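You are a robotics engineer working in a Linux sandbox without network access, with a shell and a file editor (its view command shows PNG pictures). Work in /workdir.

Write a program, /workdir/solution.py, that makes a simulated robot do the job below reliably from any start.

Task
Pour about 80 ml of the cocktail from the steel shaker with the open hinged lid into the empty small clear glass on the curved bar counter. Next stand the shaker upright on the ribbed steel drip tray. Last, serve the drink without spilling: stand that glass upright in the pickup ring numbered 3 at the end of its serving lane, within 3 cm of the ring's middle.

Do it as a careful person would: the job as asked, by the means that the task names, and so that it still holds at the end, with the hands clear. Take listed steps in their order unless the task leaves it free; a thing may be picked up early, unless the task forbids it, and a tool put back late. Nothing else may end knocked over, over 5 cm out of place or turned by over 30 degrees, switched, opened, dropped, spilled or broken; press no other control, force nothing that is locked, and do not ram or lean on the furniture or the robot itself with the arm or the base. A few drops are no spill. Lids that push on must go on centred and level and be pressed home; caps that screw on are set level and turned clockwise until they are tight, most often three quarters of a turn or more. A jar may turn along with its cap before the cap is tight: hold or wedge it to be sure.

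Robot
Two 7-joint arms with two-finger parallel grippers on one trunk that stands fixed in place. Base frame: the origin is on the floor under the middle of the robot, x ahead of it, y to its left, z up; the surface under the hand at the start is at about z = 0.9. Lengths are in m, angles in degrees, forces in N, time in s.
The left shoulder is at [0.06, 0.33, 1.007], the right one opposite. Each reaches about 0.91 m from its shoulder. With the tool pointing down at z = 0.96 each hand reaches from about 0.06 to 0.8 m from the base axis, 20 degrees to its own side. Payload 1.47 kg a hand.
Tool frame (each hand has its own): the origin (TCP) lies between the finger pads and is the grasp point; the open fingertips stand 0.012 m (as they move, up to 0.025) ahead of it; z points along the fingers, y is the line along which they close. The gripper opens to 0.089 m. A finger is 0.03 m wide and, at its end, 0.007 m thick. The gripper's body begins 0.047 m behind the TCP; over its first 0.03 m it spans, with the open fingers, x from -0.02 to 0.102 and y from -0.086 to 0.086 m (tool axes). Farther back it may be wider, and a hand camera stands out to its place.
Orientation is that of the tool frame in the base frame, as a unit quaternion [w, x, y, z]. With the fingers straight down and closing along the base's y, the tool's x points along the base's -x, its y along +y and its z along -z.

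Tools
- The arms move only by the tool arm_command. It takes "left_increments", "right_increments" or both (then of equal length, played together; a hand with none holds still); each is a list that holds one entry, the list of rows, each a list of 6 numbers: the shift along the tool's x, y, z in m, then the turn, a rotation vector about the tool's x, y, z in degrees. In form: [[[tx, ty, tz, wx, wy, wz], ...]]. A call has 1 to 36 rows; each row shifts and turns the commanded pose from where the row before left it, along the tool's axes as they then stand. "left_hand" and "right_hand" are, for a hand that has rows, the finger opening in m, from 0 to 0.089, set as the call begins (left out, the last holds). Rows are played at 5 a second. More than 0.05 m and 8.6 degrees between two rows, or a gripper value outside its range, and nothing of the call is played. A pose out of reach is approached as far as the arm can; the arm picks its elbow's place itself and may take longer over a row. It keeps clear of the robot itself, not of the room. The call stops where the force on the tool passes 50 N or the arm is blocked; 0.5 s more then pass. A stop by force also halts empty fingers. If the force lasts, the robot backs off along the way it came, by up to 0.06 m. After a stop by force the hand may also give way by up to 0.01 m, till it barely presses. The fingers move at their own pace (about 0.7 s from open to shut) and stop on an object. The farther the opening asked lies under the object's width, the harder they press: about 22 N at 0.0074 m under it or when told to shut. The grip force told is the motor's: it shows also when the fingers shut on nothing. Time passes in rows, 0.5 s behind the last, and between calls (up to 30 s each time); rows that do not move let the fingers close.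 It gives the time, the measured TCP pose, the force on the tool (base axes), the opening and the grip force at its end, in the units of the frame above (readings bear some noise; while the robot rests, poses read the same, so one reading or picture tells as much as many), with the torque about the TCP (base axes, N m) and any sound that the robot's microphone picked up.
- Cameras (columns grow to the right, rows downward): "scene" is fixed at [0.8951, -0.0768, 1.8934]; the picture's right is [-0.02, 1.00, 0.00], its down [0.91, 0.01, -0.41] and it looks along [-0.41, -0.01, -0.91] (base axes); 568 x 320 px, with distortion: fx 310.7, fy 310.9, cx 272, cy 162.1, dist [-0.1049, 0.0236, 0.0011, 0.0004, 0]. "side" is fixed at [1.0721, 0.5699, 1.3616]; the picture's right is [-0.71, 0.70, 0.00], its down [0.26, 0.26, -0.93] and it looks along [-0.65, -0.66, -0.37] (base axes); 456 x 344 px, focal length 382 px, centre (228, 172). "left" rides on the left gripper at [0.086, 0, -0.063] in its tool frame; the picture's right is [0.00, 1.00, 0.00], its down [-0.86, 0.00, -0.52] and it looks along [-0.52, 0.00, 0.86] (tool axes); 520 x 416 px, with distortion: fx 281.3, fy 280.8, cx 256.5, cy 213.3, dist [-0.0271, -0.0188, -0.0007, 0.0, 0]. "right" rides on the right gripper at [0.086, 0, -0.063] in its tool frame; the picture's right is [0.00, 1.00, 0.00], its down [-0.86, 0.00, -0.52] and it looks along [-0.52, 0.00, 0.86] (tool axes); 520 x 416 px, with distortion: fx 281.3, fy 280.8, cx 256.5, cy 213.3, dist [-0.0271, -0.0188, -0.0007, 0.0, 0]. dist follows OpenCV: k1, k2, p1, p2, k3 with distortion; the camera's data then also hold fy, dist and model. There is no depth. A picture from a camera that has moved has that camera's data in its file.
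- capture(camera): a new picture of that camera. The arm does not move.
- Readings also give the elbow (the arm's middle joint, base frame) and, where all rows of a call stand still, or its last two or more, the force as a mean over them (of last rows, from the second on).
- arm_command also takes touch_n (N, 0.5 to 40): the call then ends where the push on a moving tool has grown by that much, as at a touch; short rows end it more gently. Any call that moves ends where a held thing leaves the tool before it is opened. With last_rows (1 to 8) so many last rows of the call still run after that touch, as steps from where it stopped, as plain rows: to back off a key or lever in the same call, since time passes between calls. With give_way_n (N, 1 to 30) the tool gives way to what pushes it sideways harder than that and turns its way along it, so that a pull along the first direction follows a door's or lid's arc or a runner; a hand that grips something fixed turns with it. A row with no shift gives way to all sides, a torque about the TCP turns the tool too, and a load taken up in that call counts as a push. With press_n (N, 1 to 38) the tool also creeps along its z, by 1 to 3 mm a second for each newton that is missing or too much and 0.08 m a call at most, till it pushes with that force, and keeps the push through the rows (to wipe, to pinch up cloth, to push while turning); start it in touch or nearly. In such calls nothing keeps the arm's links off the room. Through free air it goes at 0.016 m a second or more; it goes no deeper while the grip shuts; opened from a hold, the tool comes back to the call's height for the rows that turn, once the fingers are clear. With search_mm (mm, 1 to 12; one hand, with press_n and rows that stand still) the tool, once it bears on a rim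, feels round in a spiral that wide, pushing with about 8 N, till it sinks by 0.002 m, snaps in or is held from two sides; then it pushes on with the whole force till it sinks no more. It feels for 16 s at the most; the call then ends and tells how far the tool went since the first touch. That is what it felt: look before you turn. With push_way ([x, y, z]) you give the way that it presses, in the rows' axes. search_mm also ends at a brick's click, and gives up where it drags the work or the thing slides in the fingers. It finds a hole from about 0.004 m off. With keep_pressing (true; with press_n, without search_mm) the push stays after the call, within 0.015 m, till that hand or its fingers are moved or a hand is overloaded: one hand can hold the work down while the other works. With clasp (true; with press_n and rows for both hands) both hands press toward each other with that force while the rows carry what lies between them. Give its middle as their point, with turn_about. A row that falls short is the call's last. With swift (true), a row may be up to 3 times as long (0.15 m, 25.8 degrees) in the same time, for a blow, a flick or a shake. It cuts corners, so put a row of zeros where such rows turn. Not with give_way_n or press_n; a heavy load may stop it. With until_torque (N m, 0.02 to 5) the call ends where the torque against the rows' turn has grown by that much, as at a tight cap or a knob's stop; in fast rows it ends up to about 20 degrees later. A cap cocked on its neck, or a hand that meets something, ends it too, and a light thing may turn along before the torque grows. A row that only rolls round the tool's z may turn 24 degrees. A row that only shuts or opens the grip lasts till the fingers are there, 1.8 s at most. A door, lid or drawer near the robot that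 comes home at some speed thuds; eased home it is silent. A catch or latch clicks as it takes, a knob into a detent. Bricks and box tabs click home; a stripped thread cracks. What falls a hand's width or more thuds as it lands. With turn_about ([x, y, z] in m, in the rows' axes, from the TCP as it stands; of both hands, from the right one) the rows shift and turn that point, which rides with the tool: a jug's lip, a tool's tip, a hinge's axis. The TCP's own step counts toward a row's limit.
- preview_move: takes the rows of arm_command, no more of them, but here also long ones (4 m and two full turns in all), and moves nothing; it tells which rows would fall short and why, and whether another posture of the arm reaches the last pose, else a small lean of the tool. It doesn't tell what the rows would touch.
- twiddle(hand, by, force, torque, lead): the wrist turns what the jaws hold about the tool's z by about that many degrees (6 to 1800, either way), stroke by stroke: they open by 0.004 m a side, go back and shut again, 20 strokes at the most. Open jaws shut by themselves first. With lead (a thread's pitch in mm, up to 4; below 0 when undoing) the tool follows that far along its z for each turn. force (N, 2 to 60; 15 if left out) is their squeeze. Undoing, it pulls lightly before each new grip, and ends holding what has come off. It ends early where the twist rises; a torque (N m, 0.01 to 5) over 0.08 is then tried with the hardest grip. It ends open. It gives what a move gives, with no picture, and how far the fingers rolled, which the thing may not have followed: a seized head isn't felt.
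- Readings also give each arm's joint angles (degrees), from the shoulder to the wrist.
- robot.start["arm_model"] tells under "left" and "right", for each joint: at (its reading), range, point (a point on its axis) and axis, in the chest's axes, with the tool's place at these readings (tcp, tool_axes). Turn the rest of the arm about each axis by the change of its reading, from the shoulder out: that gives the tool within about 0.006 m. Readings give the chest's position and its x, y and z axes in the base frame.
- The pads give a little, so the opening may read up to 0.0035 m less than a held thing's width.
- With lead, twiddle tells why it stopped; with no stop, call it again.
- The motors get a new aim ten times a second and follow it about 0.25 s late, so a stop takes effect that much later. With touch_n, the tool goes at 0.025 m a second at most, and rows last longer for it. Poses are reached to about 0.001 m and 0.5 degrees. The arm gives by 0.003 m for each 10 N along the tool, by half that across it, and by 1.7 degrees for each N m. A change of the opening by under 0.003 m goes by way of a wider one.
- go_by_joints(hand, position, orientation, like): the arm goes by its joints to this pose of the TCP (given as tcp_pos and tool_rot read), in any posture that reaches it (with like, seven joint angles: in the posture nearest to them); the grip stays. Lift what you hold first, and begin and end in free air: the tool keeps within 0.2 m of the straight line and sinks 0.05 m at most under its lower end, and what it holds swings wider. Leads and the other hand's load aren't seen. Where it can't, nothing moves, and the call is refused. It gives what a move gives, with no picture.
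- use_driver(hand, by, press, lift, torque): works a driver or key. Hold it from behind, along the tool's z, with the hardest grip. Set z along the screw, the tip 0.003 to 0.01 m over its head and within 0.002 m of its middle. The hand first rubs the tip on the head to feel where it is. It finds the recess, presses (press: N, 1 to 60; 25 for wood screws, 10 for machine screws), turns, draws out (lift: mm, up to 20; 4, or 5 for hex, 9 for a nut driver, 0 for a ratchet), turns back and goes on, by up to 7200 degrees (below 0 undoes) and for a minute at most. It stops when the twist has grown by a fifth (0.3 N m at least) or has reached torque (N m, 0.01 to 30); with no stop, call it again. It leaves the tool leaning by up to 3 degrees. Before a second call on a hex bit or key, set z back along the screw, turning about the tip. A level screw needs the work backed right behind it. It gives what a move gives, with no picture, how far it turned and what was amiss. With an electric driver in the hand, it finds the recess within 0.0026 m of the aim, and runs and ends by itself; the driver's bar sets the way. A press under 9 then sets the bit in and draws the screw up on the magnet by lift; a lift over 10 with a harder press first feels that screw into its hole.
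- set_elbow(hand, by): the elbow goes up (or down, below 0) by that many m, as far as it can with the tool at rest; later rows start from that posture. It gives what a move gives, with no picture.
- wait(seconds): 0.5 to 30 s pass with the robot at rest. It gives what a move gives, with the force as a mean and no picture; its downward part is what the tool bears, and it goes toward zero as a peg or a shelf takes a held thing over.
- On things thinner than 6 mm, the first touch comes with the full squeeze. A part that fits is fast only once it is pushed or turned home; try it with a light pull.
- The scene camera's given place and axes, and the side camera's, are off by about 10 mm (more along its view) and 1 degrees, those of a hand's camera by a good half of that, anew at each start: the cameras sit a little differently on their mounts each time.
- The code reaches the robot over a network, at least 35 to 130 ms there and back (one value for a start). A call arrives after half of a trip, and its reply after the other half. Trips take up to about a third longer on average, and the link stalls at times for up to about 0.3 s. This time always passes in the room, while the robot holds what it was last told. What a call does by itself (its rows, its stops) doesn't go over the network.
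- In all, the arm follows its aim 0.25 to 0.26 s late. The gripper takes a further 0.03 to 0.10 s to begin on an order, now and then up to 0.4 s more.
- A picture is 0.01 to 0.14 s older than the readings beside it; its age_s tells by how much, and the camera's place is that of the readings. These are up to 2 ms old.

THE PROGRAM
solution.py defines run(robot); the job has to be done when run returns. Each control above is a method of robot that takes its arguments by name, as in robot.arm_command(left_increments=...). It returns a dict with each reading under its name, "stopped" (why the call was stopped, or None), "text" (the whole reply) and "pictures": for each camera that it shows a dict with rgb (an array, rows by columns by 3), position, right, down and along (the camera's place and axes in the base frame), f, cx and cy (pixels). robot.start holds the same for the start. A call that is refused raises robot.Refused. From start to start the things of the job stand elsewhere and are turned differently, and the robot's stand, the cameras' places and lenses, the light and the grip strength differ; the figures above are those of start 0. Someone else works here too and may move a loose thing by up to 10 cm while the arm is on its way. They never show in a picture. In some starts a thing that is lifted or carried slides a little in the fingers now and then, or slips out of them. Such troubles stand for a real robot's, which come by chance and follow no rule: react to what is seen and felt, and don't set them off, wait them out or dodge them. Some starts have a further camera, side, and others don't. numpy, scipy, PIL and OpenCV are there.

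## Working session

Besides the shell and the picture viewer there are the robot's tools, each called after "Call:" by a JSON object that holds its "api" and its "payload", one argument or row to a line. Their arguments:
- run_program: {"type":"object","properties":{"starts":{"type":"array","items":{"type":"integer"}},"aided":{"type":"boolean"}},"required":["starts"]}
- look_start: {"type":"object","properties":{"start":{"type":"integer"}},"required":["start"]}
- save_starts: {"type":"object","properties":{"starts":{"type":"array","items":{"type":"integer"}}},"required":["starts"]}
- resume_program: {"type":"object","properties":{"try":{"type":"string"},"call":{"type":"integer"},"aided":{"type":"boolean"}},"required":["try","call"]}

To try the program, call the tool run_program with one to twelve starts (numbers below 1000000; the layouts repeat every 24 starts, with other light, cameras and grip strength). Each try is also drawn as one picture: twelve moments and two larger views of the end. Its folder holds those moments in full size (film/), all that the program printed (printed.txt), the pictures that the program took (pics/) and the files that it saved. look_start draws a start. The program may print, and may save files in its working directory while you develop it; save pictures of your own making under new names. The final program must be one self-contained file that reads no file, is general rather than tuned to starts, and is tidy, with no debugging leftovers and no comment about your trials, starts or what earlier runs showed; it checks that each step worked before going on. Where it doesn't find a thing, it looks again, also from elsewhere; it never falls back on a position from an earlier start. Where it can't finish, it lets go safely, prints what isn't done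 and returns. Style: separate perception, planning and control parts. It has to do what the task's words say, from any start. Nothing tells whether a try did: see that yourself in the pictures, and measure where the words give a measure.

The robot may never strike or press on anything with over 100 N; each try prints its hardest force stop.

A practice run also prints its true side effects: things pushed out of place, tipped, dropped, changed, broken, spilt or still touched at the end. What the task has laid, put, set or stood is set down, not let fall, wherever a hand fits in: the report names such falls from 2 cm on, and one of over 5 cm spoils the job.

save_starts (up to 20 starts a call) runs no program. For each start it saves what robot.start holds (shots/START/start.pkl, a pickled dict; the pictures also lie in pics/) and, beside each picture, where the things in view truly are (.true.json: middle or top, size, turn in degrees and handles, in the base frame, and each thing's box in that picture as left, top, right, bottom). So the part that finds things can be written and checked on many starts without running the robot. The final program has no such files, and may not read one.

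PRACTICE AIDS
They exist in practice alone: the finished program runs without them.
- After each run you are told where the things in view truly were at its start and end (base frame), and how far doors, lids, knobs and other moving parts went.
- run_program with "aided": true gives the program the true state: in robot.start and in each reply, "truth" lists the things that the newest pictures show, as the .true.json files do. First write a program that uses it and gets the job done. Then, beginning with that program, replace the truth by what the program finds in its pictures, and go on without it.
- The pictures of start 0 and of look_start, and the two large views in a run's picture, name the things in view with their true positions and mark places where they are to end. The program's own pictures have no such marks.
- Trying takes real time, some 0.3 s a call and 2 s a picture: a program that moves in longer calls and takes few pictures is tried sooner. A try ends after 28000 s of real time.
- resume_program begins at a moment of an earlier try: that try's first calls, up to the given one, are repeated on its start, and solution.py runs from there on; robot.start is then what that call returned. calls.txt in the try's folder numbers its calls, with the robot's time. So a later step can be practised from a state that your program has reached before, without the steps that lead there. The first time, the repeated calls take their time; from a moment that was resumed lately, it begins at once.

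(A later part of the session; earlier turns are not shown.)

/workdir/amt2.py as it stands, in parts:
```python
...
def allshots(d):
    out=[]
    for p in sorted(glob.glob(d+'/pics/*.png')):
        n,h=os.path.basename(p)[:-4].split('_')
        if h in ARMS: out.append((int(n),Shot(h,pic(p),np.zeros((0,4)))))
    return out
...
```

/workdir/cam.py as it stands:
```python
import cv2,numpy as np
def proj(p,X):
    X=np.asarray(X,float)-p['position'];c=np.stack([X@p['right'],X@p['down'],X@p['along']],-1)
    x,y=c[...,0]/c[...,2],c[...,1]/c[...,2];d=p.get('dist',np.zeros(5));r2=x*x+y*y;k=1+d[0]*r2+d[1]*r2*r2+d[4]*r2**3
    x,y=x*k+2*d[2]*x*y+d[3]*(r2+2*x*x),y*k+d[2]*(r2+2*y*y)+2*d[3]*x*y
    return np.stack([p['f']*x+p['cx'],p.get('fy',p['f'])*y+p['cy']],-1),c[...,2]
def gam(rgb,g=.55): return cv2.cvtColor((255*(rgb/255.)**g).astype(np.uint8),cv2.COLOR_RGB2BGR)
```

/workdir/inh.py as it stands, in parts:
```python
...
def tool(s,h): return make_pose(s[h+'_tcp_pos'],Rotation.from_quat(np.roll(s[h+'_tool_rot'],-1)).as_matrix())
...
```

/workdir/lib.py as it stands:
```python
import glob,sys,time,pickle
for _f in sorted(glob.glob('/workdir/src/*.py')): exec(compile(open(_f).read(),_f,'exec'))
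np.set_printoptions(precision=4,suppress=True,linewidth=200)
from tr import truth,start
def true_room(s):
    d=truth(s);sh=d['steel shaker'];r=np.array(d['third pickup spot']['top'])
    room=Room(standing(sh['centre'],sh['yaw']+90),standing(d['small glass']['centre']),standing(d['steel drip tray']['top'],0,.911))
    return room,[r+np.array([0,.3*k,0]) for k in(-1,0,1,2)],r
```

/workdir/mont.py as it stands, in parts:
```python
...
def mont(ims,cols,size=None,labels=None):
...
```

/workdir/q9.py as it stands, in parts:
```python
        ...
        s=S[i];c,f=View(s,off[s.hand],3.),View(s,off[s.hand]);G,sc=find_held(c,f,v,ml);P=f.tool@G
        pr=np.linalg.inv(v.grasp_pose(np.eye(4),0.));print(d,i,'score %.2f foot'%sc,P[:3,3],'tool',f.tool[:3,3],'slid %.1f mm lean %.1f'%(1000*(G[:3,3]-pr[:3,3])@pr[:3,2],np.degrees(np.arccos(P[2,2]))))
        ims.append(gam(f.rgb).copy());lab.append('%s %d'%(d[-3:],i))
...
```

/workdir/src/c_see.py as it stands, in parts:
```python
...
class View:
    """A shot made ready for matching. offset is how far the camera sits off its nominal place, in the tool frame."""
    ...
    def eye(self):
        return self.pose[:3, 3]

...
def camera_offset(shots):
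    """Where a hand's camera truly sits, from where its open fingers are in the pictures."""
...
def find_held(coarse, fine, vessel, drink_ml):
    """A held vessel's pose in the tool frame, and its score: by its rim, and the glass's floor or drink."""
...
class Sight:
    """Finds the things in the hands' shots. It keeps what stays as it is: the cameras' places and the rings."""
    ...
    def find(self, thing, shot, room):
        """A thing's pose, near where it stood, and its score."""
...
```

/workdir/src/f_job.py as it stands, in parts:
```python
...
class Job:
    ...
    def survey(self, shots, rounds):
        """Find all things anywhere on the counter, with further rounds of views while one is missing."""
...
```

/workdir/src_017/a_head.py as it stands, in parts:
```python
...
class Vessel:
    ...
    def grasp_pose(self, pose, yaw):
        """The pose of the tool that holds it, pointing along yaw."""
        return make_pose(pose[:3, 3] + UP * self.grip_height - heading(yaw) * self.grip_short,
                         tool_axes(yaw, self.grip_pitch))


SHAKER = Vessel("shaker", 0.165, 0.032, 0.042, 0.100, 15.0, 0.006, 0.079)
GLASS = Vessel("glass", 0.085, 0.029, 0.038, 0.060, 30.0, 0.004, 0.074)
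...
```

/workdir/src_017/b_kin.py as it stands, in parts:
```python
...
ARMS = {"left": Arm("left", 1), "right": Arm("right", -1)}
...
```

View /workdir/v/end018.png

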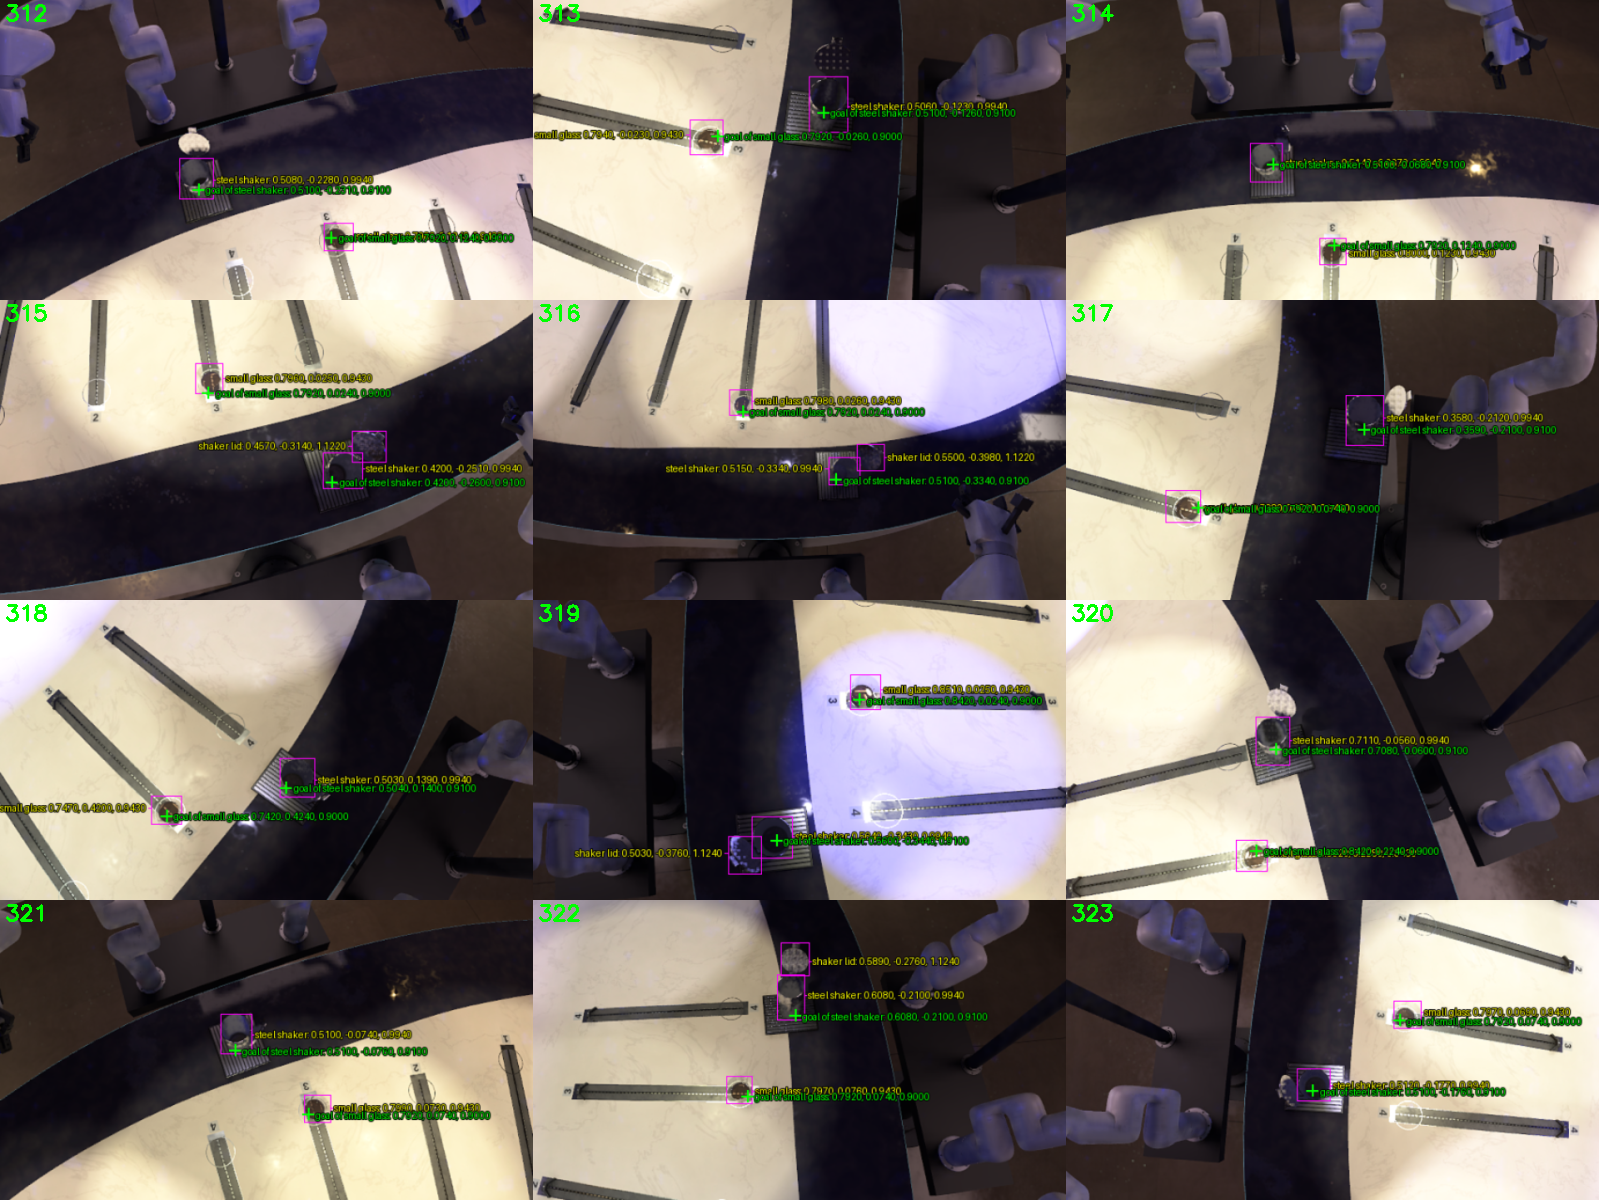

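View /workdir/v/end019.png

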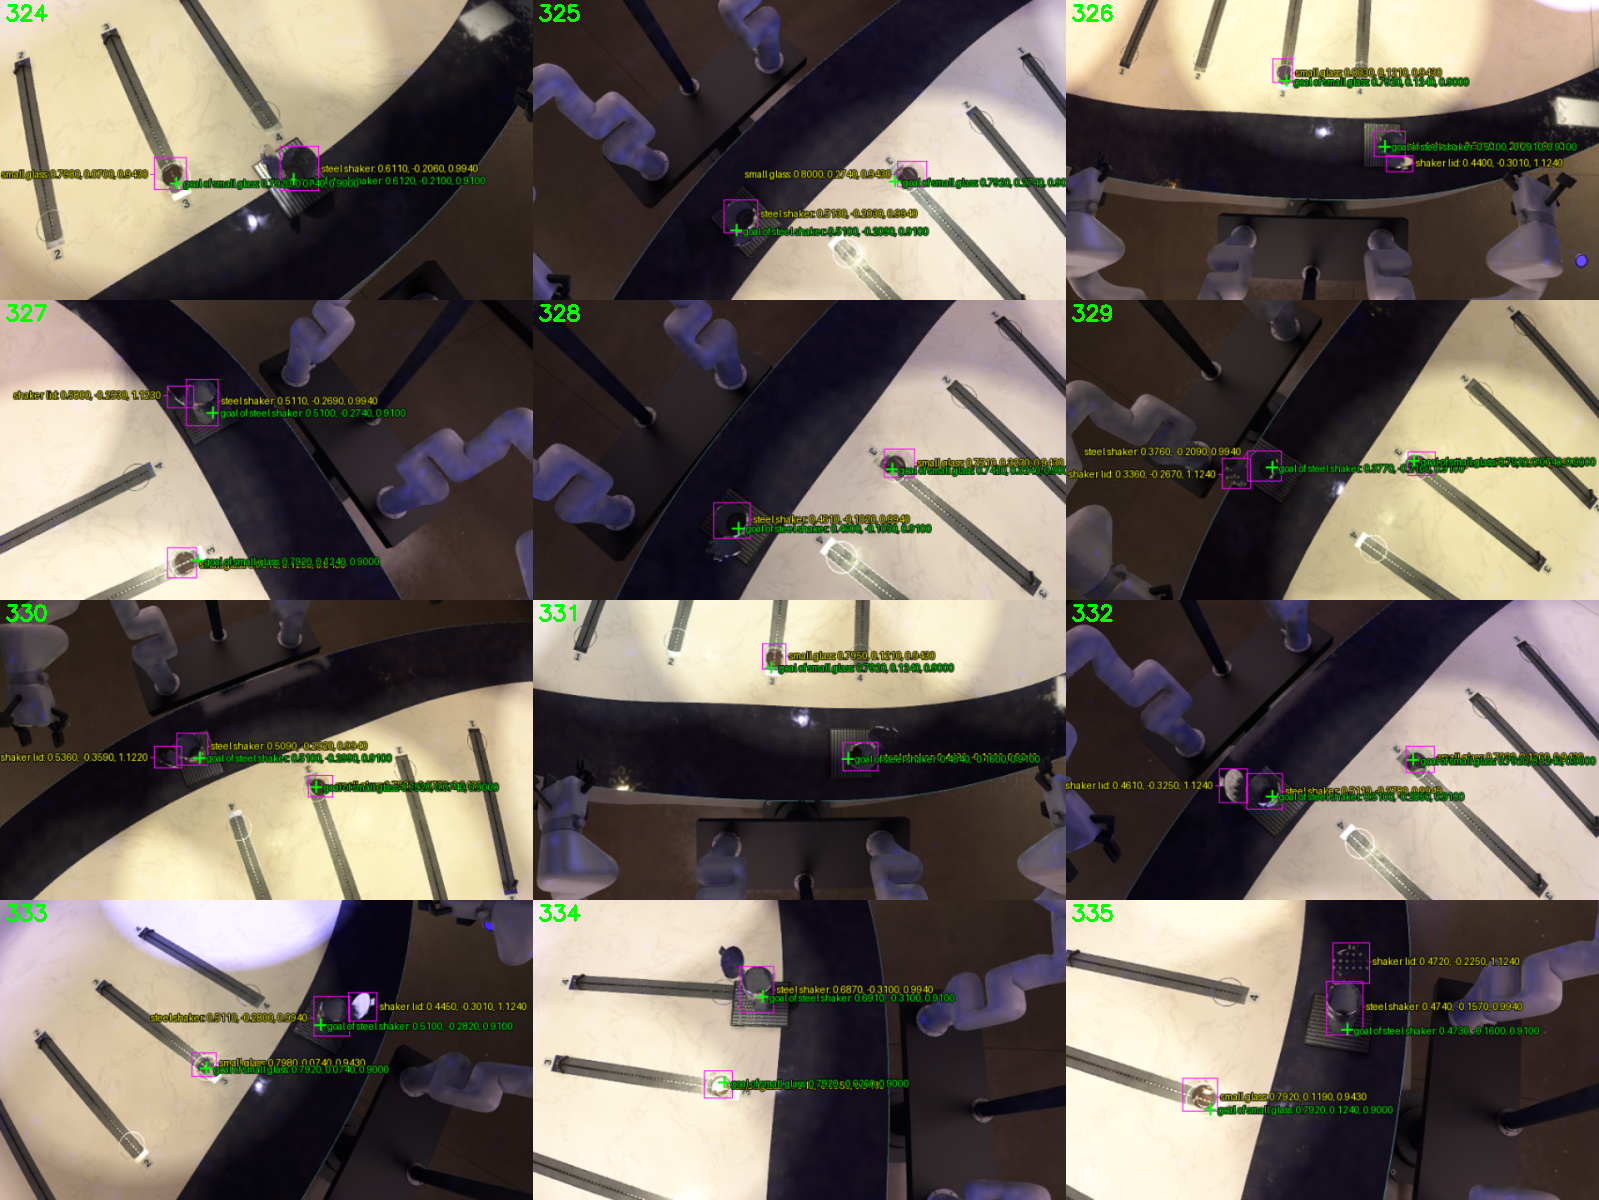

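```bash
cd /workdir && cat > q10.py <<'E'
from amt2 import *
for d in ('018_start317','018_start319','019_start330','019_start335'):
    S=allshots('runs/'+d);off={h:camera_offset([s for i,s in S if s.hand==h][:4]) for h in ARMS}
    for i,s in S:
        c=View(s,off[s.hand],3.)
        if not .965<c.tool[2,3]<1.06 or abs(c.tool[2,1])>.1: continue
        v=GLASS if c.tool[2,2]<-.38 else SHAKER
        if c.tool[2,3]<.9+v.grip_height+.012: continue
        f=View(s,off[s.hand]);G,sc=find_held(c,f,v,78*(v is GLASS));P=f.tool@G;pr=np.linalg.inv(v.grasp_pose(np.eye(4),0.));sl=1000*(G[:3,3]-pr[:3,3])@pr[:3,2]
        if sc>.25 and abs(sl)>8: print(d,i,v.name,'score %.2f foot'%sc,P[:3,3],'slid %.0f mm lean %.1f'%(sl,np.degrees(np.arccos(P[2,2]))),flush=True)
S=allshots('runs/018_start323');z=Sight();room=z.survey([s for i,s in S if i<34],0.);print('survey glass',room.glass[:3,3],'shaker',room.shaker[:3,3])
for i,s in S[8:]:
    for ml in (0.,78.):
        P,sc=z.find(GLASS,s,replace(room,drink_ml=ml,shaker=None))
        if sc>.15: print(i,s.hand,ml,'%.2f'%sc,P[:3,3])
E
OMP_NUM_THREADS=1 python q10.py
```

```text
018_start317 62 shaker score 0.39 foot [0.4691 0.0222 0.9038] slid -24 mm lean 2.9
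018_start317 63 shaker score 0.38 foot [0.4694 0.024  0.9042] slid -24 mm lean 2.5
018_start319 152 glass score 0.52 foot [ 0.9261 -0.2167  0.906 ] slid -22 mm lean 3.3
018_start319 153 glass score 0.52 foot [ 0.9255 -0.2168  0.9061] slid -21 mm lean 3.0
019_start330 85 shaker score 0.55 foot [ 0.488  -0.0296  0.9018] slid -28 mm lean 2.9
019_start330 86 shaker score 0.55 foot [ 0.488  -0.0295  0.9018] slid -28 mm lean 2.9
019_start335 166 glass score 0.43 foot [0.7955 0.1175 0.9102] slid -13 mm lean 4.5
019_start335 167 glass score 0.43 foot [0.7955 0.1178 0.91  ] slid -13 mm lean 4.5
survey glass [ 0.743 -0.332  0.9  ] shaker [0.572 0.157 0.9  ]
35 right 0.0 0.43 [ 0.7474 -0.3324  0.9   ]
35 right 78.0 0.23 [ 0.7445 -0.3313  0.9   ]
37 right 0.0 0.43 [ 0.7467 -0.332   0.9   ]
37 right 78.0 0.20 [ 0.7412 -0.3364  0.9   ]
40 right 0.0 0.42 [ 0.7465 -0.3326  0.9   ]
40 right 78.0 0.19 [ 0.7449 -0.3333  0.9   ]
42 right 0.0 0.37 [ 0.746  -0.3312  0.9   ]
42 right 78.0 0.17 [ 0.7447 -0.3298  0.9   ]
45 right 0.0 0.45 [ 0.7458 -0.3308  0.9   ]
45 right 78.0 0.18 [ 0.7462 -0.3313  0.9   ]
65 right 0.0 0.19 [ 0.7121 -0.2758  0.9   ]
70 right 0.0 0.19 [ 0.7118 -0.276   0.9   ]
```

```bash
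cd /workdir && cat > q11.py <<'E'
from amt2 import *
from cam import gam;from mont import *
S=[(i,s) for i,s in allshots('runs/018_start323') if 40<=i<=70][:9]
for i,s in S: print(i,s.hand,View(s).tool[:3,3])
cv2.imwrite('v/a.png',mont([gam(s.picture['rgb']).copy() for i,s in S[:6]],3,labels=[str(i) for i,s in S[:6]]))
E
OMP_NUM_THREADS=1 python q11.py; sed -n 26,62p runs/018_start323/calls.txt | tr '\n' ';'
```

```text
40 right [ 0.6642 -0.3324  1.1746]
42 right [ 0.6641 -0.3332  1.1195]
45 right [ 0.6662 -0.3341  1.0664]
47 right [ 0.6631 -0.3317  1.0126]
50 right [ 0.6629 -0.3339  1.2283]
53 right [ 0.6328 -0.2829  1.2284]
55 right [ 0.6323 -0.2845  1.228 ]
58 right [ 0.6316 -0.2843  1.1743]
60 right [ 0.6323 -0.2841  1.1196]
26 30.8 s capture;27 62.0 s go_by_joints;28 63.9 s go_by_joints;29 64.0 s capture;30 66.6 s arm_command;31 66.8 s capture;32 70.3 s arm_command;33 70.4 s capture;34 73.9 s arm_command;35 74.0 s capture;36 78.3 s arm_command;37 78.4 s capture;38 82.1 s arm_command;39 82.2 s capture;40 86.2 s arm_command;41 86.3 s capture;42 105.9 s go_by_joints;43 106.0 s capture;44 109.1 s arm_command;45 109.2 s capture;46 112.6 s arm_command;47 112.8 s capture;48 116.2 s arm_command;49 116.4 s capture;50 119.9 s arm_command;51 120.0 s capture;52 123.6 s arm_command;53 123.7 s capture;54 127.4 s arm_command;55 127.5 s capture;56 131.0 s arm_command;57 131.1 s capture;58 135.4 s arm_command;59 137.2 s arm_command;60 139.2 s arm_command;61 139.3 s capture;62 142.8 s arm_command;
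```

View /workdir/v/a.png

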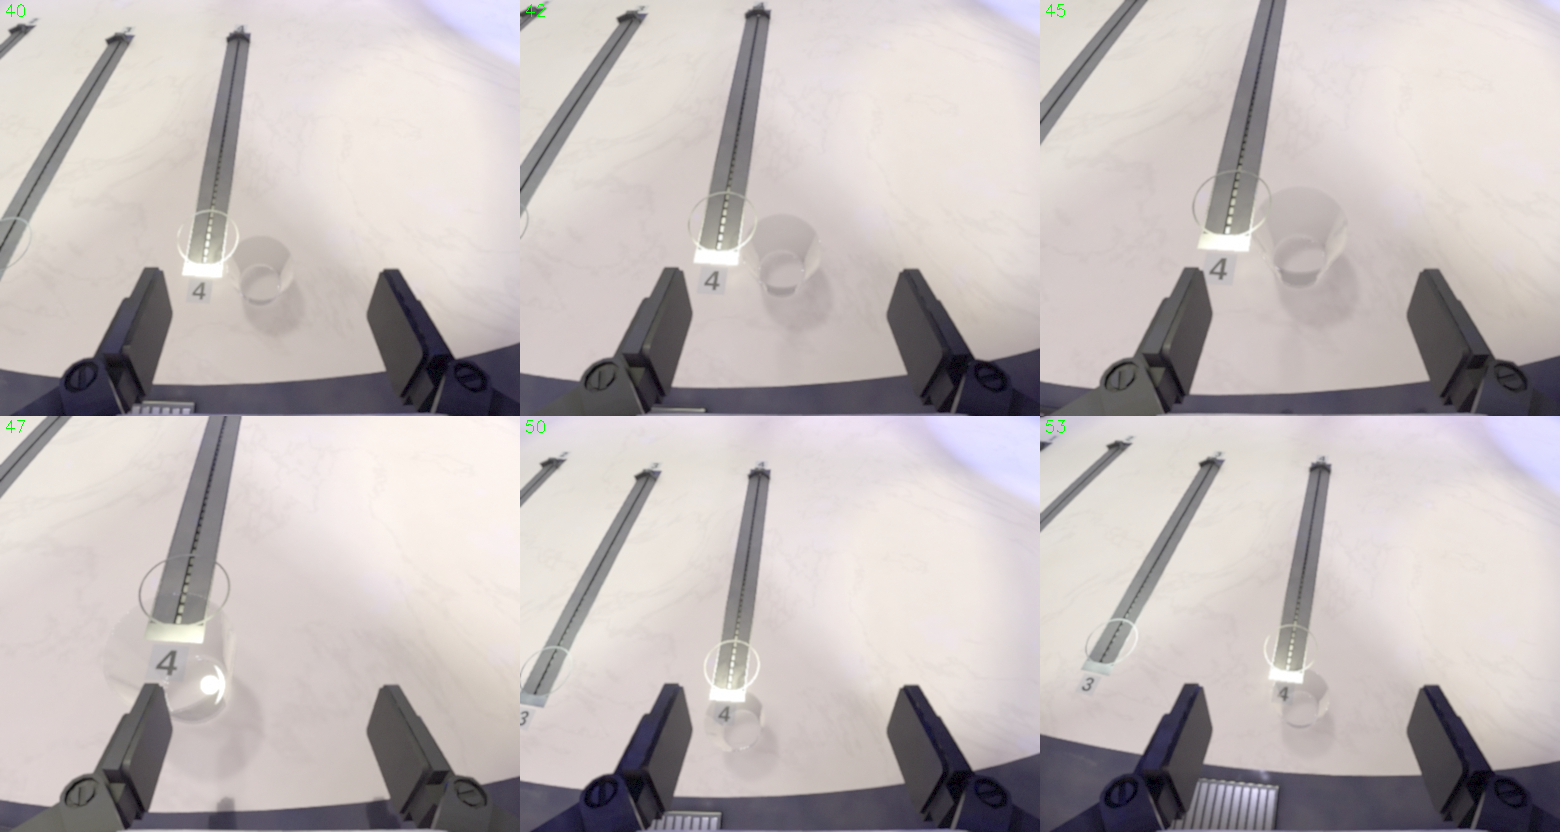

